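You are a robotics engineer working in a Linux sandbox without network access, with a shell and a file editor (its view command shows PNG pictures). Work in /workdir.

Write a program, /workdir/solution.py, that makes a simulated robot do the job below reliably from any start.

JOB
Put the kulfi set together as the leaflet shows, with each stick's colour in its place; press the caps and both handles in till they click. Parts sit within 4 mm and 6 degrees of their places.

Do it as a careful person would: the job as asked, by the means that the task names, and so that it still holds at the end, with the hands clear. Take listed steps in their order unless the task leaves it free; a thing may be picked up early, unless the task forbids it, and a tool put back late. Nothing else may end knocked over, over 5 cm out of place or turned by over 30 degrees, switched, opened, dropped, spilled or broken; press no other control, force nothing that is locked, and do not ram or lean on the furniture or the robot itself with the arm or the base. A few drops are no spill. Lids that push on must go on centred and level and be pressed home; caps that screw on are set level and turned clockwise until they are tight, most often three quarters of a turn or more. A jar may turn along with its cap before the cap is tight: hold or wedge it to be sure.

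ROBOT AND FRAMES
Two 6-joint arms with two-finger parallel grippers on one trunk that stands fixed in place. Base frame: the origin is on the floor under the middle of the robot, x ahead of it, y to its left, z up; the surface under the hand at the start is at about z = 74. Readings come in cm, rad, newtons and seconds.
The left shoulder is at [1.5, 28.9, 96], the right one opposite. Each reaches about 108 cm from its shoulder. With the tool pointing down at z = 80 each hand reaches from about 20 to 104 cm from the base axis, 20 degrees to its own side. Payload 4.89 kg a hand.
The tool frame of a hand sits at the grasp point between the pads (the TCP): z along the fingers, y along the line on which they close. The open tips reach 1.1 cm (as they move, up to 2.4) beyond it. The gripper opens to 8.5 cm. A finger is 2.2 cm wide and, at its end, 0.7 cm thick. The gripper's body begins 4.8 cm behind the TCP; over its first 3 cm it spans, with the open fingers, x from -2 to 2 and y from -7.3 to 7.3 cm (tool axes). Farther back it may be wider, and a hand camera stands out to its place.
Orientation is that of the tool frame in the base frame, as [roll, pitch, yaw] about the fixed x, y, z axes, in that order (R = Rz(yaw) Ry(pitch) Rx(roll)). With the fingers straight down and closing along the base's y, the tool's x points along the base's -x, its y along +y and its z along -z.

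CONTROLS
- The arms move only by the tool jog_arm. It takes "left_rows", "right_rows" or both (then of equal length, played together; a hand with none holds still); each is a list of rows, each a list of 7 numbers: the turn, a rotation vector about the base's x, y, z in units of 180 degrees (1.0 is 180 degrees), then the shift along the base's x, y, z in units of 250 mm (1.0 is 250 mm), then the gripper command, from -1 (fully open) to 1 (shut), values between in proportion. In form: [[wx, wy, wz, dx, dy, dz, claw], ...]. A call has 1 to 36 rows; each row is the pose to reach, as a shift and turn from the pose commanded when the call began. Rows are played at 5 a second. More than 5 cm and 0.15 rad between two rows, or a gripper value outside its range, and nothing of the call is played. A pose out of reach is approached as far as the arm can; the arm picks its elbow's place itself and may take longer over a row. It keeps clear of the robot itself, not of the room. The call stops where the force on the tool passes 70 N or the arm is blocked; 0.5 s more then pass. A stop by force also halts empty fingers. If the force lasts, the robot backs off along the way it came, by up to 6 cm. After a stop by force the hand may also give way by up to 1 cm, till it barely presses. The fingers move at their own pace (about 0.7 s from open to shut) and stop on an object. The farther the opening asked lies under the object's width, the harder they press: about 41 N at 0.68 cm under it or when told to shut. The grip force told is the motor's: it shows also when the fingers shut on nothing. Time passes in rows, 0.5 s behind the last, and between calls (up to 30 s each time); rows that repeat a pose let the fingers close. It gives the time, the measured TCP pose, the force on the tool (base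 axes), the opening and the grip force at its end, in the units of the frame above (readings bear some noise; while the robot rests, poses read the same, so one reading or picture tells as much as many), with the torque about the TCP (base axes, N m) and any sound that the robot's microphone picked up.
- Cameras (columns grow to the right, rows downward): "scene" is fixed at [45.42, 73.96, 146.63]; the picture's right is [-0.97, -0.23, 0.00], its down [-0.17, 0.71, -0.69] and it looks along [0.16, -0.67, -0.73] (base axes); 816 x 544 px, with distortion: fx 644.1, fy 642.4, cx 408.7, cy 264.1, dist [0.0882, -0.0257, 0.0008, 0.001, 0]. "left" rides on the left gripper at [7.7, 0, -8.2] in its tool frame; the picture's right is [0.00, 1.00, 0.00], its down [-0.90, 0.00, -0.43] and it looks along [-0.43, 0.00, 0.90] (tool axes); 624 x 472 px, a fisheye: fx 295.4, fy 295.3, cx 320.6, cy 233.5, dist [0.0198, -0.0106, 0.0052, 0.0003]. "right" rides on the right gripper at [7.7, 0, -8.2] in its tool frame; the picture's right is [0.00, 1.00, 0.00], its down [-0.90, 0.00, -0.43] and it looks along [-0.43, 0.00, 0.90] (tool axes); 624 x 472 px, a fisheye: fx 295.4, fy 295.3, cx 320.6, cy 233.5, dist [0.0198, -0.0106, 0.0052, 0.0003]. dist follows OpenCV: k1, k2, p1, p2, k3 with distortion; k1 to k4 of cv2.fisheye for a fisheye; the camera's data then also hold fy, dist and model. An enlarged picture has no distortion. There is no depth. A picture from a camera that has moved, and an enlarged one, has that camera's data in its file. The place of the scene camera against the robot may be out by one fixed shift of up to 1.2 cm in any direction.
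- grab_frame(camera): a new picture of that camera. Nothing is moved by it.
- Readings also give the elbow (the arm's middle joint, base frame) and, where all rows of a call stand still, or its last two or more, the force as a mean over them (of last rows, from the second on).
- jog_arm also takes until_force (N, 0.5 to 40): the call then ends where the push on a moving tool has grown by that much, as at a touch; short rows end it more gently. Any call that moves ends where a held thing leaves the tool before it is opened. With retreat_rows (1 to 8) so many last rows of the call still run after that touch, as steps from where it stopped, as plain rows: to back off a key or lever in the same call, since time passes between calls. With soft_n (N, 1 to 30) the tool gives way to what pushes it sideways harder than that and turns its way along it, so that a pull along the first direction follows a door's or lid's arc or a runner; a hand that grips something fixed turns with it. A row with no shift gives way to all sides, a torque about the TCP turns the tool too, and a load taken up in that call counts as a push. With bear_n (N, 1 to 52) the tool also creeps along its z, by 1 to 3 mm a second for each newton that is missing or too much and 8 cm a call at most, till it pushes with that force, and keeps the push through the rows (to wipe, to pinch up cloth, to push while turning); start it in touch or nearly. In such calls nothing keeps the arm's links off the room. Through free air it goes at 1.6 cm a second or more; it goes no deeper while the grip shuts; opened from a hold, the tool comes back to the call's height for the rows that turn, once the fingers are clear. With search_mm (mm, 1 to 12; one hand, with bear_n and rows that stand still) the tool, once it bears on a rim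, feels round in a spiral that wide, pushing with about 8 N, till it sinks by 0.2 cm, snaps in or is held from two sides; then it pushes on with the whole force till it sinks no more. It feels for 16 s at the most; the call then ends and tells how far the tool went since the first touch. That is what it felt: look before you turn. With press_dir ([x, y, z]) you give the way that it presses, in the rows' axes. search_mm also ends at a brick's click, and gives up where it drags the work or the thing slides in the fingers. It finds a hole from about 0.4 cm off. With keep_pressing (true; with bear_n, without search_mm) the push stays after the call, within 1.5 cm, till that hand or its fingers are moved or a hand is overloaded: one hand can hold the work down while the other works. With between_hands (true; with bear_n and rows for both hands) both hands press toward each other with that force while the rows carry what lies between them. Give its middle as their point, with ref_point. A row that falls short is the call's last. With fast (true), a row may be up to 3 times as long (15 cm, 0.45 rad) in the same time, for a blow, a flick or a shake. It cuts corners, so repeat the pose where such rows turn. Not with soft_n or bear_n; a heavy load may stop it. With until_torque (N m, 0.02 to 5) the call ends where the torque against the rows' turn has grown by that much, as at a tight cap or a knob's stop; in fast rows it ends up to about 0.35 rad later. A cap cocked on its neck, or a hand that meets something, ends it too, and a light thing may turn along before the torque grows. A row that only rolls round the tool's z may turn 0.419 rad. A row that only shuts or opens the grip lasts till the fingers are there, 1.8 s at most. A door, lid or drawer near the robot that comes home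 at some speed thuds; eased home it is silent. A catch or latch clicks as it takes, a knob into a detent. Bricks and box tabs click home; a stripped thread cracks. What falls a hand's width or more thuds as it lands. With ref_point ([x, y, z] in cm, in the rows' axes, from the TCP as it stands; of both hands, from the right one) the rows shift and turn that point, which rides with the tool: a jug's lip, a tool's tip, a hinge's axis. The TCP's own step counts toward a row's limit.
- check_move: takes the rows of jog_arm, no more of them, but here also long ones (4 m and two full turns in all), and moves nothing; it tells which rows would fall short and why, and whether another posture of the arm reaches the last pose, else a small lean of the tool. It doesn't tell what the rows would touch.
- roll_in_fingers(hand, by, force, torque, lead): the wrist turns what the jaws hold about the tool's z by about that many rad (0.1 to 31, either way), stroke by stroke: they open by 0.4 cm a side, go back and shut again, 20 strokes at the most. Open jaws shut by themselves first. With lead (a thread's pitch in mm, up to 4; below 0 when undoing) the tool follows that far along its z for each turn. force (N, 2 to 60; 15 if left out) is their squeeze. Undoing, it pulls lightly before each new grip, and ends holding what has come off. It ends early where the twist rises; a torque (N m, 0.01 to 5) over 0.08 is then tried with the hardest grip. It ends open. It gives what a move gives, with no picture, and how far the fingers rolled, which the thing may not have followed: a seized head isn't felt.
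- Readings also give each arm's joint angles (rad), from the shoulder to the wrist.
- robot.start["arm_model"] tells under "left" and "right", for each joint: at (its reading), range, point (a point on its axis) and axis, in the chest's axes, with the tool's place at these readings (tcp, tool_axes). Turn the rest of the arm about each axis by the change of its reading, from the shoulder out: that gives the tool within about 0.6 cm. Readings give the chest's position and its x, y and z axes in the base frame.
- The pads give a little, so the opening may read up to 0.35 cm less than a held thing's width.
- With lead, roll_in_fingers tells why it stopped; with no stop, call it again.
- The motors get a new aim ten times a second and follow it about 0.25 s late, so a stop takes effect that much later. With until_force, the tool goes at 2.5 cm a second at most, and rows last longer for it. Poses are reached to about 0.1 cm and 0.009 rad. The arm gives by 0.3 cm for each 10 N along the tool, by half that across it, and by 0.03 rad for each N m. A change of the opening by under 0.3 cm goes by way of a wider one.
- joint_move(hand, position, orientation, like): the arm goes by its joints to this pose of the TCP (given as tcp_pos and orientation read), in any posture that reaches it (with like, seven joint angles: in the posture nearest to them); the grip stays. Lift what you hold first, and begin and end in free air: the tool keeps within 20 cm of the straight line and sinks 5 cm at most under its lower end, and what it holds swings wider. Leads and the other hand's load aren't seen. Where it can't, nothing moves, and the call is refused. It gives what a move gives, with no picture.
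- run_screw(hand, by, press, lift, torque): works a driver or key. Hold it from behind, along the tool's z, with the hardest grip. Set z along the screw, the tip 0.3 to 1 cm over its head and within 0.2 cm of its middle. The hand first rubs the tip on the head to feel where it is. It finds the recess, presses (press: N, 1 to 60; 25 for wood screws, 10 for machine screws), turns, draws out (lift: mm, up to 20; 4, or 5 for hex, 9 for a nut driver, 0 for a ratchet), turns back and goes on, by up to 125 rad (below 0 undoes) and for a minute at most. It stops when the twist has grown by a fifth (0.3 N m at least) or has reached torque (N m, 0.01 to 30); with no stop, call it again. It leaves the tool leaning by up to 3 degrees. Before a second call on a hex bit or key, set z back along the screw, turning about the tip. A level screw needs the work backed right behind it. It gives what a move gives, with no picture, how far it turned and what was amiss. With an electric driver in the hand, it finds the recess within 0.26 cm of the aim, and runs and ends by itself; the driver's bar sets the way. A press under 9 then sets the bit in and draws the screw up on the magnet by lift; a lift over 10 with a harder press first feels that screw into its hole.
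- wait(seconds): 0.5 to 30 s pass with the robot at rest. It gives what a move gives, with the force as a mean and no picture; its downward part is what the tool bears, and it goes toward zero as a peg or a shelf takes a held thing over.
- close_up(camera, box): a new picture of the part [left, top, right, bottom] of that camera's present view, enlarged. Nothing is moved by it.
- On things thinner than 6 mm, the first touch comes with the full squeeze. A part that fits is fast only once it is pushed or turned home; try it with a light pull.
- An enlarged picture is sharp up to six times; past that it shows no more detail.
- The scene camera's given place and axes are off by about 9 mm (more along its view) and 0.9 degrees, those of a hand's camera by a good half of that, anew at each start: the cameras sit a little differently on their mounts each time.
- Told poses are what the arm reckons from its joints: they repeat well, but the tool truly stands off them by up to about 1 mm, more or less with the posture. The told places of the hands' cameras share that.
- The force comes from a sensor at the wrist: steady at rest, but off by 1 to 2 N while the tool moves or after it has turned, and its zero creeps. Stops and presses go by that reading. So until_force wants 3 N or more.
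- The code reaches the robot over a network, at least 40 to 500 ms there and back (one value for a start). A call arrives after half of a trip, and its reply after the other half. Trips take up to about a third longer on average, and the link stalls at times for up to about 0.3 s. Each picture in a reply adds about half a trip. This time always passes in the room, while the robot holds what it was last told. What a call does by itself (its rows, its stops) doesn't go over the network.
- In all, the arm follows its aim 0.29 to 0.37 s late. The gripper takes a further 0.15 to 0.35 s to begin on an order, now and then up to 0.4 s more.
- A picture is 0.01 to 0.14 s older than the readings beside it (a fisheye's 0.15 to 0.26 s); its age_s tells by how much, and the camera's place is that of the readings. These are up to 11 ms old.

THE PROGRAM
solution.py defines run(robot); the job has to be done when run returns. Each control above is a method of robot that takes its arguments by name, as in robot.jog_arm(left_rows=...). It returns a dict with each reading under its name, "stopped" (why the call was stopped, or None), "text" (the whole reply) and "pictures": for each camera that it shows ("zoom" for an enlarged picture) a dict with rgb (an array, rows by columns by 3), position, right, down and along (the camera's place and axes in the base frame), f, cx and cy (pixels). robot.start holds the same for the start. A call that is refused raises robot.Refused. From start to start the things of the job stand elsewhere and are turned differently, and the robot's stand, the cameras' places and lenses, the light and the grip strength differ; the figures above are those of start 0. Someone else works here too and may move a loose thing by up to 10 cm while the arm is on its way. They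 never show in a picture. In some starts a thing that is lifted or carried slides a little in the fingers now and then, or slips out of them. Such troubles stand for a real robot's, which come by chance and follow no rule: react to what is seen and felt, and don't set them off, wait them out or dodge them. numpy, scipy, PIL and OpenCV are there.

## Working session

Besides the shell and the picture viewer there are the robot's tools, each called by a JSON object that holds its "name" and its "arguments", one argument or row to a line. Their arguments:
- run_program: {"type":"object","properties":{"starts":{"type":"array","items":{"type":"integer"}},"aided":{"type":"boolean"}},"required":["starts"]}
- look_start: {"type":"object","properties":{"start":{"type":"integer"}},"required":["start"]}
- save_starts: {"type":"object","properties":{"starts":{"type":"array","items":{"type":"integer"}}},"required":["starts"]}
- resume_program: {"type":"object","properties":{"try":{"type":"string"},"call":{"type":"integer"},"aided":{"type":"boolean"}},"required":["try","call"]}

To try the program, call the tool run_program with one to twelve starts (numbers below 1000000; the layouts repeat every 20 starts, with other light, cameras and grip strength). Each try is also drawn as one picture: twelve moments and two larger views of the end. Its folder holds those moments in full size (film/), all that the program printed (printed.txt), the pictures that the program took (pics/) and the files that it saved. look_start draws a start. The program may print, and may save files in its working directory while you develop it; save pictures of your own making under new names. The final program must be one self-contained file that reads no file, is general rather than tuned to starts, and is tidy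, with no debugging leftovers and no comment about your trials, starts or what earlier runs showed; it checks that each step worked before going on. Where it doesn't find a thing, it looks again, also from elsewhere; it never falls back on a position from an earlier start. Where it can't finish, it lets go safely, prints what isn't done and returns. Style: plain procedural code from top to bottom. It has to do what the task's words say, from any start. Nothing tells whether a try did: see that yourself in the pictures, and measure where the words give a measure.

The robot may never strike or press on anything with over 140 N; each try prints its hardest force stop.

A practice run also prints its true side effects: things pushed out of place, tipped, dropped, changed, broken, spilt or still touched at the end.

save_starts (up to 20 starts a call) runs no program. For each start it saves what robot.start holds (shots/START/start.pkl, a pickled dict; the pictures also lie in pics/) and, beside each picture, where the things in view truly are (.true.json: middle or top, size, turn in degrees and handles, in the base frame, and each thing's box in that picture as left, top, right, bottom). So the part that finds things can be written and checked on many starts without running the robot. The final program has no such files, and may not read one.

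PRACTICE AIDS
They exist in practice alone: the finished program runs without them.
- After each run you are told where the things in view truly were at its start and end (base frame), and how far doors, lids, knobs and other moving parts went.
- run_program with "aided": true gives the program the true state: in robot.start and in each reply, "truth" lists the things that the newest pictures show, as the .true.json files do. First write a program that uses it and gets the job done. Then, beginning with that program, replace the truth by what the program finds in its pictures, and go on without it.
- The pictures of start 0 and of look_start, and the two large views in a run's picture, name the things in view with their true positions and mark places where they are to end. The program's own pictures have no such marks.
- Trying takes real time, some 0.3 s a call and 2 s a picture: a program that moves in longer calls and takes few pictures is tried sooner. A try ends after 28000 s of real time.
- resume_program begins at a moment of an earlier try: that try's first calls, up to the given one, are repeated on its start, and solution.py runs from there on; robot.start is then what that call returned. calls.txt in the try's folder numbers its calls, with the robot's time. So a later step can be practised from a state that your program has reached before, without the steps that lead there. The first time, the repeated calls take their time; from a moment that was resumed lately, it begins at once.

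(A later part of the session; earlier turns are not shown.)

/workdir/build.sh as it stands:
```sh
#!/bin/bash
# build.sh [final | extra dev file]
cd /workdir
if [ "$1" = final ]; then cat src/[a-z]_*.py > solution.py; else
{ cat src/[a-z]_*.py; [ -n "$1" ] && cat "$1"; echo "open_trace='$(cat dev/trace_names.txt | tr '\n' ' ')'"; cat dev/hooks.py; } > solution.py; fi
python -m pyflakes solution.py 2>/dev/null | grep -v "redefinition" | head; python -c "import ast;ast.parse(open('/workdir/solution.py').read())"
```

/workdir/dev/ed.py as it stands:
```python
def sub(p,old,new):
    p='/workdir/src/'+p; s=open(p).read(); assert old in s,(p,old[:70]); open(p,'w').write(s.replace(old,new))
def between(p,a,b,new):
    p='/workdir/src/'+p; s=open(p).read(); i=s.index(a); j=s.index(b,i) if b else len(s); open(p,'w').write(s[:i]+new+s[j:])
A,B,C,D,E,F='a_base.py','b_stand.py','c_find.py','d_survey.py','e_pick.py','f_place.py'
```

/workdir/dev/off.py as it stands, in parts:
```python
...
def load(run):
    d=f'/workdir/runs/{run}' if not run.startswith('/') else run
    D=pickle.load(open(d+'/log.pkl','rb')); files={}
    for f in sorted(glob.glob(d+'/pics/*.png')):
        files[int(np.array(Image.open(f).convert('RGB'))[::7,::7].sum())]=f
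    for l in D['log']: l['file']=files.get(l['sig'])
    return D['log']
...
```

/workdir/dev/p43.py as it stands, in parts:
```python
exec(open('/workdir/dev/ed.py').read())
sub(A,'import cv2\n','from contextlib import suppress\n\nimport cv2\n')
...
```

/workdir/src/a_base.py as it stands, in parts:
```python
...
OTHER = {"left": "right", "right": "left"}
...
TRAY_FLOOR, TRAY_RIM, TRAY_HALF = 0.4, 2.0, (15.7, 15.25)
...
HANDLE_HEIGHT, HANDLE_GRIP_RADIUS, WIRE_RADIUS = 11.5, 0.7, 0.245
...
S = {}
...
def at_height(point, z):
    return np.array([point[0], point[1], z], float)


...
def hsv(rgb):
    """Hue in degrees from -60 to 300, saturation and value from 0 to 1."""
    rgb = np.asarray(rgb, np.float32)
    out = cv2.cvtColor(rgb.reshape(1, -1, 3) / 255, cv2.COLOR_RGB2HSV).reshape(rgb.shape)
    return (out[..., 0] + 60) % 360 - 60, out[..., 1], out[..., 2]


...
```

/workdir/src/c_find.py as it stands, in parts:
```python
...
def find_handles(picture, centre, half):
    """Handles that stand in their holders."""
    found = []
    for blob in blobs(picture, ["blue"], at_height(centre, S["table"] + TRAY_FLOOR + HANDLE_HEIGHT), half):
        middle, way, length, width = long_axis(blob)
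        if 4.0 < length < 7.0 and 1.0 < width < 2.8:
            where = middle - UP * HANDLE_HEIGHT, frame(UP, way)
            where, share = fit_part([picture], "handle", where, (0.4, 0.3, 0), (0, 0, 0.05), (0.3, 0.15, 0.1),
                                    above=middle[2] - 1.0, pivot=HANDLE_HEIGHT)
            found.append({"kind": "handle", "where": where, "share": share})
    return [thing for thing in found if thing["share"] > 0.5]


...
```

```bash
cd /workdir && python - <<'E'
import re,glob,numpy as np
np.set_printoptions(precision=2,suppress=True,linewidth=170)
R=[]
for d in sorted(glob.glob('runs/02[047]_start*/trace.txt')):
    v=[];hy={'stick':[],'mould':[],'cap':[]}
    for l in open(d):
        if ' look_again ' in l and '{stick' in l:
            a,b=l.split('->'); pa=re.search(r'\{(\w+) \(\[(-?[\d.]+), (-?[\d.]+)',a); pb=re.search(r'\{(\w+) \(\[(-?[\d.]+), (-?[\d.]+)',b)
            if pa and pb: v.append(float(pb[3])-float(pa[3]))
        m=re.search(r'measure_hold \(right .*\{(stick|mould|cap) \w+ \(\[(-?[\d.]+), (-?[\d.]+)',l)
        if m: hy[m[1]].append(float(m[3]))
    if len(v)>=6:
        s=np.polyfit(range(6),v[:6],1)[0]; R.append([s]+[np.median(hy[k]) for k in hy]); print(d[5:16],np.array(R[-1]),end=' | ')
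R=np.array(R); print('\n',R.mean(0),R.std(0),np.corrcoef(R.T)[0])
E
```

```text
020_start20 [-0.02  0.05  0.09 -0.03] | 020_start21 [0.06 0.05 0.29 0.08] | 020_start22 [0.   0.08 0.19 0.08] | 020_start23 [-0.   -0.01 -0.13 -0.03] | 020_start24 [ 0.14  0.07 -0.07  0.11] | 020_start25 [0.12 0.12 0.21 0.11] | 020_start26 [ 0.1   0.07 -0.17  0.1 ] | 020_start27 [0.1  0.09 0.2  0.15] | 020_start28 [ 0.04 -0.01 -0.14  0.  ] | 020_start29 [-0.18 -0.12  0.06 -0.13] | 020_start32 [ 0.06  0.06 -0.11  0.04] | 020_start33 [-0.03 -0.11 -0.01 -0.14] | 024_start41 [0.   0.01 0.28 0.03] | 024_start44 [-0.04 -0.07 -0.25 -0.14] | 024_start46 [-0.04 -0.13 -0.21 -0.15] | 024_start49 [0.09 0.15 0.12 0.16] | 024_start54 [-0.05 -0.06  0.14 -0.08] | 024_start55 [-0.07 -0.1  -0.29 -0.14] | 024_start56 [ 0.08  0.03 -0.17  0.01] | 024_start58 [0.22 0.19 0.23 0.21] | 027_start62 [ 0.   -0.08 -0.21 -0.1 ] | 027_start63 [0.01 0.06 0.26 0.06] | 027_start71 [-0.09 -0.03  0.18 -0.03] | 027_start72 [0.07 0.11 0.22 0.11] | 027_start73 [0.12 0.26 0.21 0.31] | 027_start75 [0.14 0.13 0.14 0.11] | 027_start76 [ 0.04 -0.08 -0.18 -0.14] | 027_start77 [0.16 0.13 0.18 0.15] | 027_start78 [0.1  0.06 0.17 0.06] | 027_start79 [-0.04 -0.11 -0.21 -0.15] | 
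 [0.04 0.03 0.03 0.02] [0.08 0.1  0.19 0.12] [1.   0.81 0.31 0.8 ]
```

```bash
cd /workdir && python - <<'E'
exec(open('/workdir/dev/ed.py').read())
sub(C,'''at_height(centre, S["table"] + TRAY_FLOOR + HANDLE_HEIGHT), half):''','''at_height(centre, S["table"] + TRAY_FLOOR + HANDLE_HEIGHT), half + 3):''')
sub(C,'''if 4.0 < length < 7.0 and 1.0 < width < 2.8:''','''if 4.4 < length < 7.0 and 0.7 < width < 2.8:''')
sub(C,'''            found.append({"kind": "handle", "where": where, "share": share})
    return [thing for thing in found if thing["share"] > 0.5]''','''            found.append({"kind": "handle", "where": where, "share": share})
    return [thing for thing in found if thing["share"] > 0.3]''')
E
./build.sh; python - <<'E'
import re,glob,collections
for d in sorted(glob.glob('/workdir/runs/02[047]_start*/trace.txt')):
    out=[]
    for l in open(d):
        if ' survey ' in l and int(l.split()[0][1:])<150:
            c=collections.Counter(k[0] for k in re.findall(r"\('(\w.)'",l)); h='left' in l
            if (c['m']!=6 if h else (c['c'],c['s'],c['h'])!=(6,6,2)): out.append('m%d'%c['m'] if h else 'c%ds%dh%d'%(c['c'],c['s'],c['h']))
    if out: print(d[14:25],out,end='; ')
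E
```

```text
020_start21 ['c6s6h1', 'c6s6h1']; 020_start23 ['m7']; 020_start29 ['c6s6h1']; 024_start46 ['c6s6h1']; 024_start58 ['c6s6h1', 'c6s6h1', 'm7']; 027_start62 ['c6s6h0']; 027_start63 ['c6s6h1']; 027_start73 ['c6s6h1']; 027_start78 ['m7']; 
```

{"name": "save_starts", "arguments": {
  "starts": [120,121,122,123,124,125,126,127,128,129,130,131,132,133,134,135,136,137,138,139]
}}

```text
shots/120: start.pkl, pics/000_scene.true.json, pics/000_right.true.json, pics/000_left.true.json
shots/121: start.pkl, pics/000_scene.true.json, pics/000_right.true.json, pics/000_left.true.json
shots/122: start.pkl, pics/000_scene.true.json, pics/000_right.true.json, pics/000_left.true.json
shots/123: start.pkl, pics/000_scene.true.json, pics/000_right.true.json, pics/000_left.true.json
shots/124: start.pkl, pics/000_scene.true.json, pics/000_right.true.json, pics/000_left.true.json
shots/125: start.pkl, pics/000_scene.true.json, pics/000_right.true.json, pics/000_left.true.json
shots/126: start.pkl, pics/000_scene.true.json, pics/000_right.true.json, pics/000_left.true.json
shots/127: start.pkl, pics/000_scene.true.json, pics/000_right.true.json, pics/000_left.true.json
shots/128: start.pkl, pics/000_scene.true.json, pics/000_right.true.json, pics/000_left.true.json
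shots/129: start.pkl, pics/000_scene.true.json, pics/000_right.true.json, pics/000_left.true.json
shots/130: start.pkl, pics/000_scene.true.json, pics/000_right.true.json, pics/000_left.true.json
shots/131: start.pkl, pics/000_scene.true.json, pics/000_right.true.json, pics/000_left.true.json
shots/132: start.pkl, pics/000_scene.true.json, pics/000_right.true.json, pics/000_left.true.json
shots/133: start.pkl, pics/000_scene.true.json, pics/000_right.true.json, pics/000_left.true.json
shots/134: start.pkl, pics/000_scene.true.json, pics/000_right.true.json, pics/000_left.true.json
shots/135: start.pkl, pics/000_scene.true.json, pics/000_right.true.json, pics/000_left.true.json
shots/136: start.pkl, pics/000_scene.true.json, pics/000_right.true.json, pics/000_left.true.json
shots/137: start.pkl, pics/000_scene.true.json, pics/000_right.true.json, pics/000_left.true.json
shots/138: start.pkl, pics/000_scene.true.json, pics/000_right.true.json, pics/000_left.true.json
shots/139: start.pkl, pics/000_scene.true.json, pics/000_right.true.json, pics/000_left.true.json
```

{"name": "save_starts", "arguments": {
  "starts": [140,141,142,143,144,145,146,147,148,149,150,151,152,153,154,155,156,157,158,159]
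}}

```text
shots/140: start.pkl, pics/000_scene.true.json, pics/000_right.true.json, pics/000_left.true.json
shots/141: start.pkl, pics/000_scene.true.json, pics/000_right.true.json, pics/000_left.true.json
shots/142: start.pkl, pics/000_scene.true.json, pics/000_right.true.json, pics/000_left.true.json
shots/143: start.pkl, pics/000_scene.true.json, pics/000_right.true.json, pics/000_left.true.json
shots/144: start.pkl, pics/000_scene.true.json, pics/000_right.true.json, pics/000_left.true.json
shots/145: start.pkl, pics/000_scene.true.json, pics/000_right.true.json, pics/000_left.true.json
shots/146: start.pkl, pics/000_scene.true.json, pics/000_right.true.json, pics/000_left.true.json
shots/147: start.pkl, pics/000_scene.true.json, pics/000_right.true.json, pics/000_left.true.json
shots/148: start.pkl, pics/000_scene.true.json, pics/000_right.true.json, pics/000_left.true.json
shots/149: start.pkl, pics/000_scene.true.json, pics/000_right.true.json, pics/000_left.true.json
shots/150: start.pkl, pics/000_scene.true.json, pics/000_right.true.json, pics/000_left.true.json
shots/151: start.pkl, pics/000_scene.true.json, pics/000_right.true.json, pics/000_left.true.json
shots/152: start.pkl, pics/000_scene.true.json, pics/000_right.true.json, pics/000_left.true.json
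shots/153: start.pkl, pics/000_scene.true.json, pics/000_right.true.json, pics/000_left.true.json
shots/154: start.pkl, pics/000_scene.true.json, pics/000_right.true.json, pics/000_left.true.json
shots/155: start.pkl, pics/000_scene.true.json, pics/000_right.true.json, pics/000_left.true.json
shots/156: start.pkl, pics/000_scene.true.json, pics/000_right.true.json, pics/000_left.true.json
shots/157: start.pkl, pics/000_scene.true.json, pics/000_right.true.json, pics/000_left.true.json
shots/158: start.pkl, pics/000_scene.true.json, pics/000_right.true.json, pics/000_left.true.json
shots/159: start.pkl, pics/000_scene.true.json, pics/000_right.true.json, pics/000_left.true.json
```

{"name": "save_starts", "arguments": {
  "starts": [160,161,162,163,164,165,166,167,168,169,170,171,172,173,174,175,176,177,178,179]
}}

```text
shots/160: start.pkl, pics/000_scene.true.json, pics/000_right.true.json, pics/000_left.true.json
shots/161: start.pkl, pics/000_scene.true.json, pics/000_right.true.json, pics/000_left.true.json
shots/162: start.pkl, pics/000_scene.true.json, pics/000_right.true.json, pics/000_left.true.json
shots/163: start.pkl, pics/000_scene.true.json, pics/000_right.true.json, pics/000_left.true.json
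shots/164: start.pkl, pics/000_scene.true.json, pics/000_right.true.json, pics/000_left.true.json
shots/165: start.pkl, pics/000_scene.true.json, pics/000_right.true.json, pics/000_left.true.json
shots/166: start.pkl, pics/000_scene.true.json, pics/000_right.true.json, pics/000_left.true.json
shots/167: start.pkl, pics/000_scene.true.json, pics/000_right.true.json, pics/000_left.true.json
shots/168: start.pkl, pics/000_scene.true.json, pics/000_right.true.json, pics/000_left.true.json
shots/169: start.pkl, pics/000_scene.true.json, pics/000_right.true.json, pics/000_left.true.json
shots/170: start.pkl, pics/000_scene.true.json, pics/000_right.true.json, pics/000_left.true.json
shots/171: start.pkl, pics/000_scene.true.json, pics/000_right.true.json, pics/000_left.true.json
shots/172: start.pkl, pics/000_scene.true.json, pics/000_right.true.json, pics/000_left.true.json
shots/173: start.pkl, pics/000_scene.true.json, pics/000_right.true.json, pics/000_left.true.json
shots/174: start.pkl, pics/000_scene.true.json, pics/000_right.true.json, pics/000_left.true.json
shots/175: start.pkl, pics/000_scene.true.json, pics/000_right.true.json, pics/000_left.true.json
shots/176: start.pkl, pics/000_scene.true.json, pics/000_right.true.json, pics/000_left.true.json
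shots/177: start.pkl, pics/000_scene.true.json, pics/000_right.true.json, pics/000_left.true.json
shots/178: start.pkl, pics/000_scene.true.json, pics/000_right.true.json, pics/000_left.true.json
shots/179: start.pkl, pics/000_scene.true.json, pics/000_right.true.json, pics/000_left.true.json
```

{"name": "save_starts", "arguments": {
  "starts": [180,181,182,183,184,185,186,187,188,189,190,191,192,193,194,195,196,197,198,199]
}}

```text
shots/180: start.pkl, pics/000_scene.true.json, pics/000_right.true.json, pics/000_left.true.json
shots/181: start.pkl, pics/000_scene.true.json, pics/000_right.true.json, pics/000_left.true.json
shots/182: start.pkl, pics/000_scene.true.json, pics/000_right.true.json, pics/000_left.true.json
shots/183: start.pkl, pics/000_scene.true.json, pics/000_right.true.json, pics/000_left.true.json
shots/184: start.pkl, pics/000_scene.true.json, pics/000_right.true.json, pics/000_left.true.json
shots/185: start.pkl, pics/000_scene.true.json, pics/000_right.true.json, pics/000_left.true.json
shots/186: start.pkl, pics/000_scene.true.json, pics/000_right.true.json, pics/000_left.true.json
shots/187: start.pkl, pics/000_scene.true.json, pics/000_right.true.json, pics/000_left.true.json
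shots/188: start.pkl, pics/000_scene.true.json, pics/000_right.true.json, pics/000_left.true.json
shots/189: start.pkl, pics/000_scene.true.json, pics/000_right.true.json, pics/000_left.true.json
shots/190: start.pkl, pics/000_scene.true.json, pics/000_right.true.json, pics/000_left.true.json
shots/191: start.pkl, pics/000_scene.true.json, pics/000_right.true.json, pics/000_left.true.json
shots/192: start.pkl, pics/000_scene.true.json, pics/000_right.true.json, pics/000_left.true.json
shots/193: start.pkl, pics/000_scene.true.json, pics/000_right.true.json, pics/000_left.true.json
shots/194: start.pkl, pics/000_scene.true.json, pics/000_right.true.json, pics/000_left.true.json
shots/195: start.pkl, pics/000_scene.true.json, pics/000_right.true.json, pics/000_left.true.json
shots/196: start.pkl, pics/000_scene.true.json, pics/000_right.true.json, pics/000_left.true.json
shots/197: start.pkl, pics/000_scene.true.json, pics/000_right.true.json, pics/000_left.true.json
shots/198: start.pkl, pics/000_scene.true.json, pics/000_right.true.json, pics/000_left.true.json
shots/199: start.pkl, pics/000_scene.true.json, pics/000_right.true.json, pics/000_left.true.json
```

```bash
cd /workdir && cat > dev/t51.py <<'E'
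exec(open('/workdir/dev/off.py').read())
R={}
names=['tray_val','tray_sat','tray_hue','noise','sharp','wall_r/b','wall_g']
for s in list(range(100,200)):
    d=pickle.load(open(f'shots/{s}/start.pkl','rb')); row=[]
    for h in OTHER:
        rgb=d['pictures'][h]['rgb']; hh,ss,vv=hsv(rgb); g=rgb.astype(np.float32).mean(2)
        tray=(hh>8)&(hh<35)&(ss>0.55)&(vv>np.quantile(vv[(ss>0.5)],0.5))
        grey=(ss<0.3)&(vv>0.3)
        hp=g-cv2.GaussianBlur(g,(0,0),1.0); flat=(vv>0.25)
        gr=np.hypot(cv2.Sobel(g,cv2.CV_32F,1,0),cv2.Sobel(g,cv2.CV_32F,0,1)); b=cv2.GaussianBlur(g,(0,0),2); gb=np.hypot(cv2.Sobel(b,cv2.CV_32F,1,0),cv2.Sobel(b,cv2.CV_32F,0,1))
        e=(gb>np.quantile(gb[flat],0.95))&flat
        c=np.median(rgb[grey].astype(float),0)
        row+=[np.median(vv[tray]),np.median(ss[tray]),np.median(hh[tray]),np.median(np.abs(hp[flat])),np.quantile(gr[e]/gb[e],0.9),c[0]/c[2],2*c[1]/(c[0]+c[2])]
    R[s]=row
K=np.array(list(R)); A=np.array(list(R.values()))
for j in range(A.shape[1]):
    o=np.argsort(A[:,j]); print('LR'[j//7],names[j%7],np.quantile(A[:,j],[0,0.1,0.5,0.9,1]).round(2),'low',K[o[:3]],'high',K[o[-3:][::-1]])
E
python dev/t51.py
```

```text
L tray_val [0.5  0.61 0.73 0.84 0.93] low [107 160 156] high [174 159 142]
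L tray_sat [0.58 0.61 0.65 0.68 0.7 ] low [197 112 141] high [148 107 147]
L tray_hue [22.4  23.52 24.46 25.8  26.56] low [148 119 157] high [166 183 124]
L noise [0.5  0.56 0.77 1.29 1.51] low [126 127 122] high [133 112 180]
L sharp [2.05 2.28 2.7  3.02 3.31] low [152 185 176] high [114 105 172]
L wall_r/b [0.96 1.03 1.1  1.19 1.31] low [184 171 132] high [148 147 107]
L wall_g [0.97 1.   1.02 1.03 1.06] low [112 103 119] high [183 155 147]
R tray_val [0.48 0.6  0.69 0.79 0.93] low [131 152 171] high [138 174 129]
R tray_sat [0.56 0.59 0.62 0.65 0.68] low [119 100 174] high [147 176 131]
R tray_hue [21.03 22.42 23.66 25.16 26.51] low [185 157 186] high [174 128 191]
R noise [0.4  0.52 0.74 1.27 1.36] low [114 143 132] high [138 121 162]
R sharp [2.03 2.16 2.62 3.02 3.34] low [174 122 105] high [162 191 142]
R wall_r/b [0.9  0.93 1.02 1.1  1.18] low [100 115 112] high [147 131 171]
R wall_g [0.95 0.97 0.99 1.01 1.03] low [145 130 188] high [191 152 131]
```

{"name": "run_program", "arguments": {
  "starts": [73,74,100,107,112,122,131,138,147,152,174,185],
  "aided": false
}}

```text
start 73: the program ran to its end; ended at 860 s after 492 calls; force stops 0; side effects: none; picture: runs/033_start73/film.png
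truly, at the start (base frame, cm): kulfi stand middle [54.5, -2.9, 76.8], turned 28.0 degrees; kulfi mould middle [48.1, 37.4, 79.0], turned -78.0 degrees; kulfi stick middle [54.6, -26.1, 79.7], turned -90.0 degrees; kulfi mould middle [50.0, 28.6, 79.0], turned -78.0 degrees; kulfi stick middle [48.1, -20.4, 79.7], turned -90.0 degrees; kulfi mould middle [51.9, 19.8, 79.0], turned -78.0 degrees; kulfi stick middle [48.2, -31.5, 79.7], turned -90.0 degrees; kulfi mould middle [57.9, 39.5, 79.0], turned -78.0 degrees; kulfi stick middle [54.7, -20.4, 79.7], turned -90.0 degrees; kulfi mould middle [59.8, 30.7, 79.0], turned -78.0 degrees; kulfi stick middle [48.2, -26.0, 79.7], turned -90.0 degrees; kulfi mould middle [61.7, 21.9, 79.0], turned -78.0 degrees; kulfi stick middle [54.6, -31.6, 79.7], turned -90.0 degrees; mould cap middle [49.0, -54.4, 75.0], turned -5.0 degrees; mould cap middle [69.1, -24.0, 75.4], turned -141.0 degrees; mould cap middle [68.3, -52.4, 75.0], turned -92.0 degrees
truly, at the end (base frame, cm): kulfi stand middle [54.5, -2.8, 76.8], turned 28.0 degrees; kulfi mould middle [62.0, -3.2, 79.4], turned -162.0 degrees; kulfi stick middle [47.1, -2.4, 83.5], turned -64.0 degrees; kulfi mould middle [58.5, 3.6, 79.4], turned -168.0 degrees; kulfi stick middle [62.0, -3.2, 83.5], turned -83.0 degrees; kulfi mould middle [50.6, -9.1, 79.4], turned 173.0 degrees; kulfi stick middle [50.6, -9.1, 83.5], turned -21.0 degrees; kulfi mould middle [52.7, 0.5, 79.4], turned -153.0 degrees; kulfi stick middle [58.4, 3.5, 83.5], turned -73.0 degrees; kulfi mould middle [56.3, -6.1, 79.4], turned -167.0 degrees; kulfi stick middle [56.3, -6.1, 83.5], turned -75.0 degrees; kulfi mould middle [47.1, -2.4, 79.4], turned -167.0 degrees; kulfi stick middle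 [52.7, 0.4, 83.5], turned -82.0 degrees; mould cap middle [56.3, -6.1, 84.2], turned 91.0 degrees; mould cap middle [58.5, 3.6, 84.2], turned -128.0 degrees; mould cap middle [47.1, -2.4, 84.2], turned 7.0 degrees
The kulfi set is put together.
END sim 860 real 1540 cpu 67 pics 128 20 latched 8

start 74: the program ran to its end; ended at 834 s after 457 calls; force stops 0; side effects: none; picture: runs/033_start74/film.png
truly, at the start (base frame, cm): kulfi stand middle [76.3, 3.1, 76.8], turned -96.0 degrees; kulfi mould middle [57.9, 45.0, 79.0], turned -86.0 degrees; kulfi stick middle [64.6, -21.1, 79.7], turned -90.0 degrees; kulfi mould middle [58.5, 36.0, 79.0], turned -86.0 degrees; kulfi stick middle [58.1, -15.4, 79.7], turned -90.0 degrees; kulfi mould middle [59.2, 27.1, 79.0], turned -86.0 degrees; kulfi stick middle [58.2, -26.5, 79.7], turned -90.0 degrees; kulfi mould middle [67.9, 45.7, 79.0], turned -86.0 degrees; kulfi stick middle [64.7, -15.4, 79.7], turned -90.0 degrees; kulfi mould middle [68.5, 36.7, 79.0], turned -86.0 degrees; kulfi stick middle [58.2, -21.0, 79.7], turned -90.0 degrees; kulfi mould middle [69.1, 27.7, 79.0], turned -86.0 degrees; kulfi stick middle [64.6, -26.6, 79.7], turned -90.0 degrees; mould cap middle [58.4, 11.2, 75.0], turned 58.0 degrees; mould cap middle [73.7, -16.5, 75.4], turned 8.0 degrees; mould cap middle [98.4, -30.9, 75.0], turned -30.0 degrees
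truly, at the end (base frame, cm): kulfi stand middle [76.3, 3.0, 76.8], turned -96.0 degrees; kulfi mould middle [72.5, 3.5, 79.4], turned -140.0 degrees; kulfi stick middle [80.7, 9.1, 83.5], turned -75.0 degrees; kulfi mould middle [73.1, 9.9, 79.4], turned -156.0 degrees; kulfi stick middle [80.2, 2.7, 83.5], turned -92.0 degrees; kulfi mould middle [79.5, -3.6, 79.4], turned -154.0 degrees; kulfi stick middle [79.5, -3.7, 83.5], turned -34.0 degrees; kulfi mould middle [80.7, 9.1, 79.4], turned -146.0 degrees; kulfi stick middle [73.2, 9.9, 83.5], turned -77.0 degrees; kulfi mould middle [80.2, 2.7, 79.4], turned -151.0 degrees; kulfi stick middle [72.6, 3.5, 83.5], turned -77.0 degrees; kulfi mould middle [71.9, -2.9, 79.4], turned -158.0 degrees; kulfi stick middle [71.9, -2.9, 83.5], turned -96.0 degrees; mould cap middle [80.2, 2.7, 84.2], turned 54.0 degrees; mould cap middle [79.5, -3.6, 84.2], turned -60.0 degrees; mould cap middle [72.5, 3.5, 84.2], turned -3.0 degrees
The kulfi set is put together.
END sim 834 real 1506 cpu 52 pics 116 20 latched 8

start 100: the program ran to its end; ended at 995 s after 458 calls; force stops 0; side effects: none; picture: runs/033_start100/film.png
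truly, at the start (base frame, cm): kulfi stand middle [59.1, 2.9, 76.8], turned -88.0 degrees; kulfi mould middle [51.3, 42.9, 79.0], turned -87.0 degrees; kulfi stick middle [54.6, -21.1, 79.7], turned -90.0 degrees; kulfi mould middle [51.8, 33.9, 79.0], turned -87.0 degrees; kulfi stick middle [48.1, -15.4, 79.7], turned -90.0 degrees; kulfi mould middle [52.4, 24.9, 79.0], turned -87.0 degrees; kulfi stick middle [48.2, -26.5, 79.7], turned -90.0 degrees; kulfi mould middle [61.2, 43.5, 79.0], turned -87.0 degrees; kulfi stick middle [54.6, -15.4, 79.7], turned -90.0 degrees; kulfi mould middle [61.8, 34.5, 79.0], turned -87.0 degrees; kulfi stick middle [48.2, -21.0, 79.7], turned -90.0 degrees; kulfi mould middle [62.3, 25.5, 79.0], turned -87.0 degrees; kulfi stick middle [54.6, -26.6, 79.7], turned -90.0 degrees; mould cap middle [82.1, -35.1, 75.0], turned -26.0 degrees; mould cap middle [63.1, -27.0, 75.4], turned -90.0 degrees; mould cap middle [62.7, -38.6, 75.4], turned 14.0 degrees
truly, at the end (base frame, cm): kulfi stand middle [59.1, 2.9, 76.8], turned -88.0 degrees; kulfi mould middle [63.0, -3.3, 79.4], turned -134.0 degrees; kulfi stick middle [62.6, 9.5, 83.5], turned -71.0 degrees; kulfi mould middle [55.1, 9.3, 79.4], turned -148.0 degrees; kulfi stick middle [62.9, 3.1, 83.5], turned -84.0 degrees; kulfi mould middle [55.2, 2.8, 79.4], turned -153.0 degrees; kulfi stick middle [63.1, -3.3, 83.5], turned -120.0 degrees; kulfi mould middle [62.6, 9.5, 79.4], turned -139.0 degrees; kulfi stick middle [55.1, 9.3, 83.5], turned -73.0 degrees; kulfi mould middle [55.4, -3.5, 79.4], turned -148.0 degrees; kulfi stick middle [55.3, 2.8, 83.5], turned -75.0 degrees; kulfi mould middle [62.9, 3.1, 79.4], turned -152.0 degrees; kulfi stick middle [55.5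, -3.5, 83.5], turned -84.0 degrees; mould cap middle [62.6, 9.5, 84.2], turned 12.0 degrees; mould cap middle [63.0, -3.3, 84.2], turned -107.0 degrees; mould cap middle [55.2, 2.8, 84.2], turned 135.0 degrees
The kulfi set is put together.
END sim 995 real 1685 cpu 64 pics 118 20 latched 8

start 107: the program ran to its end; ended at 797 s after 457 calls; force stops 0; side effects: none; picture: runs/033_start107/film.png
truly, at the start (base frame, cm): kulfi stand middle [65.1, -7.5, 76.8], turned -90.0 degrees; kulfi mould middle [56.9, 34.1, 79.0], turned -96.0 degrees; kulfi stick middle [59.6, -31.1, 79.7], turned -90.0 degrees; kulfi mould middle [55.9, 25.2, 79.0], turned -96.0 degrees; kulfi stick middle [53.1, -25.4, 79.7], turned -90.0 degrees; kulfi mould middle [54.9, 16.2, 79.0], turned -96.0 degrees; kulfi stick middle [53.2, -36.5, 79.7], turned -90.0 degrees; kulfi mould middle [66.8, 33.0, 79.0], turned -96.0 degrees; kulfi stick middle [59.7, -25.4, 79.7], turned -90.0 degrees; kulfi mould middle [65.8, 24.1, 79.0], turned -96.0 degrees; kulfi stick middle [53.2, -31.0, 79.7], turned -90.0 degrees; kulfi mould middle [64.8, 15.1, 79.0], turned -96.0 degrees; kulfi stick middle [59.6, -36.6, 79.7], turned -90.0 degrees; mould cap middle [52.5, -3.0, 75.0], turned 98.0 degrees; mould cap middle [66.4, -25.4, 75.4], turned -17.0 degrees; mould cap middle [71.9, -56.8, 75.0], turned -126.0 degrees
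truly, at the end (base frame, cm): kulfi stand middle [65.1, -7.5, 76.8], turned -90.0 degrees; kulfi mould middle [61.3, -1.1, 79.4], turned -147.0 degrees; kulfi stick middle [61.4, -7.5, 83.5], turned -69.0 degrees; kulfi mould middle [68.9, -1.1, 79.4], turned -161.0 degrees; kulfi stick middle [68.9, -7.4, 83.5], turned -80.0 degrees; kulfi mould middle [61.3, -13.8, 79.4], turned -150.0 degrees; kulfi stick middle [61.4, -1.0, 83.5], turned -17.0 degrees; kulfi mould middle [68.9, -13.9, 79.4], turned -135.0 degrees; kulfi stick middle [68.9, -13.9, 83.5], turned -83.0 degrees; kulfi mould middle [68.9, -7.4, 79.4], turned -149.0 degrees; kulfi stick middle [68.9, -1.0, 83.5], turned -71.0 degrees; kulfi mould middle [61.3, -7.5, 79.4], turned -150.0 degrees; kulfi stick middle [61.3, -13.8, 83.5], turned -98.0 degrees; mould cap middle [68.9, -13.9, 84.2], turned 105.0 degrees; mould cap middle [61.3, -13.8, 84.2], turned -49.0 degrees; mould cap middle [61.3, -7.5, 84.2], turned -22.0 degrees
The kulfi set is put together.
END sim 797 real 1437 cpu 68 pics 116 20 latched 8

start 112: the program ran to its end; ended at 849 s after 456 calls; force stops 0; side effects: none; picture: runs/033_start112/film.png
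truly, at the start (base frame, cm): kulfi stand middle [65.6, 3.0, 76.8], turned -91.0 degrees; kulfi mould middle [55.5, 45.9, 79.0], turned -95.0 degrees; kulfi stick middle [59.6, -21.1, 79.7], turned -90.0 degrees; kulfi mould middle [54.7, 36.9, 79.0], turned -95.0 degrees; kulfi stick middle [53.1, -15.4, 79.7], turned -90.0 degrees; kulfi mould middle [53.8, 28.0, 79.0], turned -95.0 degrees; kulfi stick middle [53.2, -26.5, 79.7], turned -90.0 degrees; kulfi mould middle [65.4, 45.0, 79.0], turned -95.0 degrees; kulfi stick middle [59.6, -15.4, 79.7], turned -90.0 degrees; kulfi mould middle [64.6, 36.0, 79.0], turned -95.0 degrees; kulfi stick middle [53.2, -21.0, 79.7], turned -90.0 degrees; kulfi mould middle [63.8, 27.1, 79.0], turned -95.0 degrees; kulfi stick middle [59.6, -26.6, 79.7], turned -90.0 degrees; mould cap middle [81.2, 2.0, 75.0], turned 144.0 degrees; mould cap middle [63.8, -48.9, 75.0], turned -134.0 degrees; mould cap middle [74.9, -27.5, 75.4], turned -150.0 degrees
truly, at the end (base frame, cm): kulfi stand middle [65.5, 3.0, 76.8], turned -91.0 degrees; kulfi mould middle [61.6, -3.3, 79.4], turned -127.0 degrees; kulfi stick middle [61.7, 3.1, 83.5], turned -72.0 degrees; kulfi mould middle [61.9, 9.6, 79.4], turned -144.0 degrees; kulfi stick middle [69.4, 3.0, 83.5], turned -84.0 degrees; kulfi mould middle [69.4, 9.5, 79.4], turned -154.0 degrees; kulfi stick middle [69.2, -3.4, 83.5], turned -115.0 degrees; kulfi mould middle [69.4, 3.0, 79.4], turned -122.0 degrees; kulfi stick middle [61.9, 9.5, 83.5], turned -74.0 degrees; kulfi mould middle [69.3, -3.4, 79.4], turned -135.0 degrees; kulfi stick middle [69.4, 9.4, 83.5], turned -75.0 degrees; kulfi mould middle [61.7, 3.2, 79.4], turned -147.0 degrees; kulfi stick middle [61.5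, -3.3, 83.5], turned -87.0 degrees; mould cap middle [69.3, -3.4, 84.2], turned 153.0 degrees; mould cap middle [61.6, -3.3, 84.2], turned -4.0 degrees; mould cap middle [69.4, 3.0, 84.2], turned -122.0 degrees
The kulfi set is put together.
END sim 849 real 1524 cpu 65 pics 116 20 latched 8

start 122: the program ran to its end; ended at 880 s after 464 calls; force stops 0; side effects: none; picture: runs/033_start122/film.png
truly, at the start (base frame, cm): kulfi stand middle [65.1, 6.4, 76.8], turned 175.0 degrees; kulfi mould middle [51.3, 46.0, 79.0], turned -96.0 degrees; kulfi stick middle [54.6, -21.1, 79.7], turned -90.0 degrees; kulfi mould middle [50.4, 37.1, 79.0], turned -96.0 degrees; kulfi stick middle [48.1, -15.4, 79.7], turned -90.0 degrees; kulfi mould middle [49.5, 28.1, 79.0], turned -96.0 degrees; kulfi stick middle [48.2, -26.5, 79.7], turned -90.0 degrees; kulfi mould middle [61.3, 45.1, 79.0], turned -96.0 degrees; kulfi stick middle [54.6, -15.4, 79.7], turned -90.0 degrees; kulfi mould middle [60.4, 36.1, 79.0], turned -96.0 degrees; kulfi stick middle [48.2, -21.0, 79.7], turned -90.0 degrees; kulfi mould middle [59.5, 27.1, 79.0], turned -96.0 degrees; kulfi stick middle [54.6, -26.6, 79.7], turned -90.0 degrees; mould cap middle [72.5, -7.0, 75.0], turned -70.0 degrees; mould cap middle [43.3, -5.4, 75.0], turned 38.0 degrees; mould cap middle [61.1, -33.9, 75.4], turned 71.0 degrees
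truly, at the end (base frame, cm): kulfi stand middle [65.1, 6.3, 76.8], turned 175.0 degrees; kulfi mould middle [65.5, 10.1, 79.4], turned -127.0 degrees; kulfi stick middle [65.4, 10.2, 83.5], turned -73.0 degrees; kulfi mould middle [71.2, 2.0, 79.4], turned -147.0 degrees; kulfi stick middle [59.0, 10.7, 83.5], turned -77.0 degrees; kulfi mould middle [59.0, 10.7, 79.4], turned -156.0 degrees; kulfi stick middle [58.4, 3.1, 83.5], turned -107.0 degrees; kulfi mould middle [64.8, 2.6, 79.4], turned -134.0 degrees; kulfi stick middle [71.8, 9.6, 83.5], turned -81.0 degrees; kulfi mould middle [71.8, 9.6, 79.4], turned -142.0 degrees; kulfi stick middle [71.2, 2.0, 83.5], turned -83.0 degrees; kulfi mould middle [58.5, 3.1, 79.4], turned -151.0 degrees; kulfi stick middle [64.8, 2.6, 83.5], turned -85.0 degrees; mould cap middle [59.0, 10.7, 84.2], turned -91.0 degrees; mould cap middle [65.5, 10.1, 84.2], turned 35.0 degrees; mould cap middle [58.5, 3.1, 84.2], turned -33.0 degrees
The kulfi set is put together.
END sim 880 real 1634 cpu 69 pics 121 20 latched 8

start 131: the program ran to its end; ended at 789 s after 456 calls; force stops 0; side effects: none; picture: runs/033_start131/film.png
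truly, at the start (base frame, cm): kulfi stand middle [57.5, -1.8, 76.8], turned 81.0 degrees; kulfi mould middle [52.1, 39.7, 79.0], turned -93.0 degrees; kulfi stick middle [54.6, -26.1, 79.7], turned -90.0 degrees; kulfi mould middle [51.6, 30.7, 79.0], turned -93.0 degrees; kulfi stick middle [48.1, -20.4, 79.7], turned -90.0 degrees; kulfi mould middle [51.0, 21.7, 79.0], turned -93.0 degrees; kulfi stick middle [48.2, -31.5, 79.7], turned -90.0 degrees; kulfi mould middle [62.1, 39.1, 79.0], turned -93.0 degrees; kulfi stick middle [54.7, -20.4, 79.7], turned -90.0 degrees; kulfi mould middle [61.5, 30.1, 79.0], turned -93.0 degrees; kulfi stick middle [48.2, -26.0, 79.7], turned -90.0 degrees; kulfi mould middle [61.0, 21.1, 79.0], turned -93.0 degrees; kulfi stick middle [54.6, -31.6, 79.7], turned -90.0 degrees; mould cap middle [43.4, -7.4, 75.0], turned -105.0 degrees; mould cap middle [60.7, -56.2, 75.0], turned 36.0 degrees; mould cap middle [60.6, -32.7, 75.4], turned -144.0 degrees
truly, at the end (base frame, cm): kulfi stand middle [57.5, -1.8, 76.8], turned 81.0 degrees; kulfi mould middle [62.3, 4.0, 79.4], turned -140.0 degrees; kulfi stick middle [61.3, -2.4, 83.5], turned -72.0 degrees; kulfi mould middle [60.3, -8.7, 79.4], turned -154.0 degrees; kulfi stick middle [62.3, 4.0, 83.5], turned -78.0 degrees; kulfi mould middle [53.8, -1.1, 79.4], turned -158.0 degrees; kulfi stick middle [60.3, -8.7, 83.5], turned -27.0 degrees; kulfi mould middle [61.3, -2.4, 79.4], turned -144.0 degrees; kulfi stick middle [54.9, 5.2, 83.5], turned -70.0 degrees; kulfi mould middle [52.7, -7.5, 79.4], turned -153.0 degrees; kulfi stick middle [52.7, -7.4, 83.5], turned -75.0 degrees; kulfi mould middle [54.8, 5.2, 79.4], turned -151.0 degrees; kulfi stick middle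 [53.9, -1.2, 83.5], turned -84.0 degrees; mould cap middle [54.8, 5.2, 84.2], turned -96.0 degrees; mould cap middle [52.7, -7.5, 84.2], turned 150.0 degrees; mould cap middle [53.8, -1.1, 84.2], turned 107.0 degrees
The kulfi set is put together.
END sim 789 real 1475 cpu 56 pics 116 20 latched 8

start 138: the program ran to its end; ended at 818 s after 453 calls; force stops 0; side effects: none; picture: runs/033_start138/film.png
truly, at the start (base frame, cm): kulfi stand middle [60.8, 0.2, 76.8], turned 154.0 degrees; kulfi mould middle [55.5, 38.9, 79.0], turned -89.0 degrees; kulfi stick middle [59.6, -26.1, 79.7], turned -90.0 degrees; kulfi mould middle [55.6, 29.9, 79.0], turned -89.0 degrees; kulfi stick middle [53.1, -20.4, 79.7], turned -90.0 degrees; kulfi mould middle [55.7, 20.9, 79.0], turned -89.0 degrees; kulfi stick middle [53.2, -31.5, 79.7], turned -90.0 degrees; kulfi mould middle [65.5, 39.0, 79.0], turned -89.0 degrees; kulfi stick middle [59.7, -20.4, 79.7], turned -90.0 degrees; kulfi mould middle [65.6, 30.0, 79.0], turned -89.0 degrees; kulfi stick middle [53.2, -26.0, 79.7], turned -90.0 degrees; kulfi mould middle [65.7, 21.0, 79.0], turned -89.0 degrees; kulfi stick middle [59.6, -31.6, 79.7], turned -90.0 degrees; mould cap middle [74.1, -55.5, 75.0], turned -113.0 degrees; mould cap middle [77.1, -22.4, 75.4], turned -173.0 degrees; mould cap middle [86.4, -32.3, 75.0], turned -117.0 degrees
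truly, at the end (base frame, cm): kulfi stand middle [60.8, 0.2, 76.8], turned 154.0 degrees; kulfi mould middle [68.3, 0.8, 79.4], turned -149.0 degrees; kulfi stick middle [64.9, -5.9, 83.5], turned -75.0 degrees; kulfi mould middle [59.2, -3.1, 79.4], turned -173.0 degrees; kulfi stick middle [56.7, 6.5, 83.5], turned -71.0 degrees; kulfi mould middle [53.4, -0.3, 79.4], turned 175.0 degrees; kulfi stick middle [53.4, -0.3, 83.5], turned -16.0 degrees; kulfi mould middle [64.9, -6.0, 79.4], turned -152.0 degrees; kulfi stick middle [68.3, 0.8, 83.5], turned -77.0 degrees; kulfi mould middle [62.5, 3.7, 79.4], turned -177.0 degrees; kulfi stick middle [62.5, 3.6, 83.5], turned -70.0 degrees; kulfi mould middle [56.7, 6.5, 79.4], turned 178.0 degrees; kulfi stick middle [59.1, -3.2, 83.5], turned -87.0 degrees; mould cap middle [53.4, -0.3, 84.2], turned -30.0 degrees; mould cap middle [59.2, -3.1, 84.2], turned -151.0 degrees; mould cap middle [62.5, 3.7, 84.2], turned -101.0 degrees
The kulfi set is put together.
END sim 818 real 1453 cpu 54 pics 116 20 latched 8

start 147: the program ran to its end; ended at 922 s after 459 calls; force stops 0; side effects: none; picture: runs/033_start147/film.png
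truly, at the start (base frame, cm): kulfi stand middle [65.1, -7.5, 76.8], turned -90.0 degrees; kulfi mould middle [56.9, 34.1, 79.0], turned -96.0 degrees; kulfi stick middle [59.6, -31.1, 79.7], turned -90.0 degrees; kulfi mould middle [55.9, 25.2, 79.0], turned -96.0 degrees; kulfi stick middle [53.1, -25.4, 79.7], turned -90.0 degrees; kulfi mould middle [54.9, 16.2, 79.0], turned -96.0 degrees; kulfi stick middle [53.2, -36.5, 79.7], turned -90.0 degrees; kulfi mould middle [66.8, 33.0, 79.0], turned -96.0 degrees; kulfi stick middle [59.7, -25.4, 79.7], turned -90.0 degrees; kulfi mould middle [65.8, 24.1, 79.0], turned -96.0 degrees; kulfi stick middle [53.2, -31.0, 79.7], turned -90.0 degrees; kulfi mould middle [64.8, 15.1, 79.0], turned -96.0 degrees; kulfi stick middle [59.6, -36.6, 79.7], turned -90.0 degrees; mould cap middle [52.5, -3.0, 75.0], turned 98.0 degrees; mould cap middle [66.4, -25.4, 75.4], turned -17.0 degrees; mould cap middle [71.9, -56.8, 75.0], turned -126.0 degrees
truly, at the end (base frame, cm): kulfi stand middle [65.0, -7.5, 76.8], turned -90.0 degrees; kulfi mould middle [61.3, -1.1, 79.4], turned -146.0 degrees; kulfi stick middle [61.2, -7.4, 83.5], turned -70.0 degrees; kulfi mould middle [61.3, -13.8, 79.4], turned -151.0 degrees; kulfi stick middle [68.8, -7.5, 83.5], turned -81.0 degrees; kulfi mould middle [61.3, -7.4, 79.4], turned -161.0 degrees; kulfi stick middle [68.8, -13.9, 83.5], turned -36.0 degrees; kulfi mould middle [68.9, -7.5, 79.4], turned -146.0 degrees; kulfi stick middle [61.3, -1.1, 83.5], turned -70.0 degrees; kulfi mould middle [68.9, -1.1, 79.4], turned -159.0 degrees; kulfi stick middle [68.8, -1.1, 83.5], turned -70.0 degrees; kulfi mould middle [68.9, -13.9, 79.4], turned -150.0 degrees; kulfi stick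 middle [61.2, -13.8, 83.5], turned -99.0 degrees; mould cap middle [61.3, -1.1, 84.2], turned 95.0 degrees; mould cap middle [61.3, -13.8, 84.2], turned -87.0 degrees; mould cap middle [61.3, -7.4, 84.2], turned -22.0 degrees
The kulfi set is put together.
END sim 922 real 1646 cpu 61 pics 118 20 latched 8

start 152: the program ran to its end; ended at 793 s after 455 calls; force stops 0; side effects: none; picture: runs/033_start152/film.png
truly, at the start (base frame, cm): kulfi stand middle [65.6, 3.0, 76.8], turned -91.0 degrees; kulfi mould middle [55.5, 45.9, 79.0], turned -95.0 degrees; kulfi stick middle [59.6, -21.1, 79.7], turned -90.0 degrees; kulfi mould middle [54.7, 36.9, 79.0], turned -95.0 degrees; kulfi stick middle [53.1, -15.4, 79.7], turned -90.0 degrees; kulfi mould middle [53.8, 28.0, 79.0], turned -95.0 degrees; kulfi stick middle [53.2, -26.5, 79.7], turned -90.0 degrees; kulfi mould middle [65.4, 45.0, 79.0], turned -95.0 degrees; kulfi stick middle [59.6, -15.4, 79.7], turned -90.0 degrees; kulfi mould middle [64.6, 36.0, 79.0], turned -95.0 degrees; kulfi stick middle [53.2, -21.0, 79.7], turned -90.0 degrees; kulfi mould middle [63.8, 27.1, 79.0], turned -95.0 degrees; kulfi stick middle [59.6, -26.6, 79.7], turned -90.0 degrees; mould cap middle [81.2, 2.0, 75.0], turned 144.0 degrees; mould cap middle [63.8, -48.9, 75.0], turned -134.0 degrees; mould cap middle [74.9, -27.5, 75.4], turned -150.0 degrees
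truly, at the end (base frame, cm): kulfi stand middle [65.6, 3.0, 76.8], turned -91.0 degrees; kulfi mould middle [61.9, 3.1, 79.4], turned -124.0 degrees; kulfi stick middle [69.6, 9.4, 83.5], turned -71.0 degrees; kulfi mould middle [69.4, -3.4, 79.4], turned -144.0 degrees; kulfi stick middle [69.5, 3.0, 83.5], turned -85.0 degrees; kulfi mould middle [61.6, -3.3, 79.4], turned -150.0 degrees; kulfi stick middle [69.4, -3.4, 83.5], turned -121.0 degrees; kulfi mould middle [69.6, 9.5, 79.4], turned -132.0 degrees; kulfi stick middle [62.0, 9.6, 83.5], turned -74.0 degrees; kulfi mould middle [69.5, 3.0, 79.4], turned -138.0 degrees; kulfi stick middle [61.9, 3.2, 83.5], turned -74.0 degrees; kulfi mould middle [62.0, 9.6, 79.4], turned -148.0 degrees; kulfi stick middle [61.6, -3.3, 83.5], turned -86.0 degrees; mould cap middle [62.0, 9.6, 84.2], turned 156.0 degrees; mould cap middle [61.6, -3.3, 84.2], turned -11.0 degrees; mould cap middle [69.5, 3.0, 84.2], turned -128.0 degrees
The kulfi set is put together.
END sim 793 real 1414 cpu 65 pics 116 20 latched 8

start 174: the program ran to its end; ended at 951 s after 455 calls; force stops 0; side effects: none; picture: runs/033_start174/film.png
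truly, at the start (base frame, cm): kulfi stand middle [76.3, 3.0, 76.8], turned -96.0 degrees; kulfi mould middle [57.9, 45.0, 79.0], turned -86.0 degrees; kulfi stick middle [64.6, -21.1, 79.7], turned -90.0 degrees; kulfi mould middle [58.5, 36.0, 79.0], turned -86.0 degrees; kulfi stick middle [58.1, -15.4, 79.7], turned -90.0 degrees; kulfi mould middle [59.2, 27.0, 79.0], turned -86.0 degrees; kulfi stick middle [58.2, -26.5, 79.7], turned -90.0 degrees; kulfi mould middle [67.9, 45.7, 79.0], turned -86.0 degrees; kulfi stick middle [64.6, -15.4, 79.7], turned -90.0 degrees; kulfi mould middle [68.5, 36.7, 79.0], turned -86.0 degrees; kulfi stick middle [58.2, -21.0, 79.7], turned -90.0 degrees; kulfi mould middle [69.1, 27.7, 79.0], turned -86.0 degrees; kulfi stick middle [64.6, -26.6, 79.7], turned -90.0 degrees; mould cap middle [58.4, 11.2, 75.0], turned 58.0 degrees; mould cap middle [73.7, -16.5, 75.4], turned 8.0 degrees; mould cap middle [98.4, -31.0, 75.0], turned -30.0 degrees
truly, at the end (base frame, cm): kulfi stand middle [76.3, 3.0, 76.8], turned -96.0 degrees; kulfi mould middle [79.5, -3.7, 79.4], turned -139.0 degrees; kulfi stick middle [80.7, 9.0, 83.5], turned -75.0 degrees; kulfi mould middle [71.9, -3.0, 79.4], turned -154.0 degrees; kulfi stick middle [80.0, 2.7, 83.5], turned -87.0 degrees; kulfi mould middle [72.6, 3.4, 79.4], turned -164.0 degrees; kulfi stick middle [79.5, -3.7, 83.5], turned -124.0 degrees; kulfi mould middle [73.2, 9.9, 79.4], turned -144.0 degrees; kulfi stick middle [73.1, 9.9, 83.5], turned -77.0 degrees; kulfi mould middle [80.8, 9.0, 79.4], turned -156.0 degrees; kulfi stick middle [72.6, 3.4, 83.5], turned -78.0 degrees; kulfi mould middle [80.0, 2.7, 79.4], turned -157.0 degrees; kulfi stick middle [71.9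, -3.0, 83.5], turned -89.0 degrees; mould cap middle [80.0, 2.7, 84.2], turned 51.0 degrees; mould cap middle [79.5, -3.7, 84.2], turned -67.0 degrees; mould cap middle [72.6, 3.4, 84.2], turned -3.0 degrees
The kulfi set is put together.
END sim 951 real 1628 cpu 55 pics 116 20 latched 8

start 185: the program ran to its end; ended at 986 s after 454 calls; force stops 0; side effects: none; picture: runs/033_start185/film.png
truly, at the start (base frame, cm): kulfi stand middle [67.5, 2.0, 76.8], turned -2.0 degrees; kulfi mould middle [50.3, 42.4, 79.0], turned -85.0 degrees; kulfi stick middle [54.6, -21.1, 79.7], turned -90.0 degrees; kulfi mould middle [51.2, 33.4, 79.0], turned -85.0 degrees; kulfi stick middle [48.1, -15.4, 79.7], turned -90.0 degrees; kulfi mould middle [52.0, 24.5, 79.0], turned -85.0 degrees; kulfi stick middle [48.2, -26.5, 79.7], turned -90.0 degrees; kulfi mould middle [60.3, 43.3, 79.0], turned -85.0 degrees; kulfi stick middle [54.6, -15.4, 79.7], turned -90.0 degrees; kulfi mould middle [61.1, 34.4, 79.0], turned -85.0 degrees; kulfi stick middle [48.2, -21.0, 79.7], turned -90.0 degrees; kulfi mould middle [62.0, 25.4, 79.0], turned -85.0 degrees; kulfi stick middle [54.6, -26.6, 79.7], turned -90.0 degrees; mould cap middle [83.8, -24.8, 75.0], turned -96.0 degrees; mould cap middle [53.4, -49.6, 75.0], turned 157.0 degrees; mould cap middle [69.4, -19.0, 75.4], turned -144.0 degrees
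truly, at the end (base frame, cm): kulfi stand middle [67.5, 2.0, 76.8], turned -2.0 degrees; kulfi mould middle [67.7, 5.9, 79.4], turned -147.0 degrees; kulfi stick middle [67.5, -1.8, 83.5], turned -80.0 degrees; kulfi mould middle [67.5, -1.8, 79.4], turned -163.0 degrees; kulfi stick middle [74.0, -2.0, 83.5], turned -92.0 degrees; kulfi mould middle [61.1, -1.6, 79.4], turned -170.0 degrees; kulfi stick middle [61.1, -1.6, 83.5], turned -111.0 degrees; kulfi mould middle [73.9, -2.0, 79.4], turned -153.0 degrees; kulfi stick middle [74.1, 5.7, 83.5], turned -84.0 degrees; kulfi mould middle [61.3, 6.1, 79.4], turned -153.0 degrees; kulfi stick middle [61.3, 6.1, 83.5], turned -76.0 degrees; kulfi mould middle [74.1, 5.7, 79.4], turned -166.0 degrees; kulfi stick middle [67.7, 5.8, 83.5], turned -84.0 degrees; mould cap middle [74.1, 5.7, 84.2], turned -79.0 degrees; mould cap middle [61.1, -1.6, 84.2], turned -127.0 degrees; mould cap middle [73.9, -2.0, 84.2], turned -134.0 degrees
The kulfi set is put together.
END sim 986 real 1701 cpu 61 pics 116 20 latched 8
```

```bash
cd /workdir && for d in runs/033_start*; do r=$(basename $d); echo "$r: $(python dev/brief.py $r | tr '\n' ' ' | sed -E 's/take:[lr]:(tip|mould|cap|stick|handle) //g; s/FIT [a-z]+ ok//g; s/mh0\.[89][0-9]//g; s/mh1.00//g; s/ +/ /g' | cut -c1-330)"; done; python dev/lint.py | tail -5; cp -r src src_bak6
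```

```text
033_start100: survey survey 
033_start107: survey survey take:r:boss 
033_start112: survey survey 
033_start122: survey survey insert!FAIL 
033_start131: survey survey 
033_start138: survey survey 
033_start147: survey survey 
033_start152: survey survey 
033_start174: survey survey 
033_start185: survey survey 
033_start73: survey survey 192:LF[52.3,18.1]=[51.8,20.0,83.6][0.0,0.0,-1.0]0.94 insert!FAIL take:r:boss 
033_start74: survey survey 
unused globals ['WIRE_RADIUS']
lines 2006 longest 135
```

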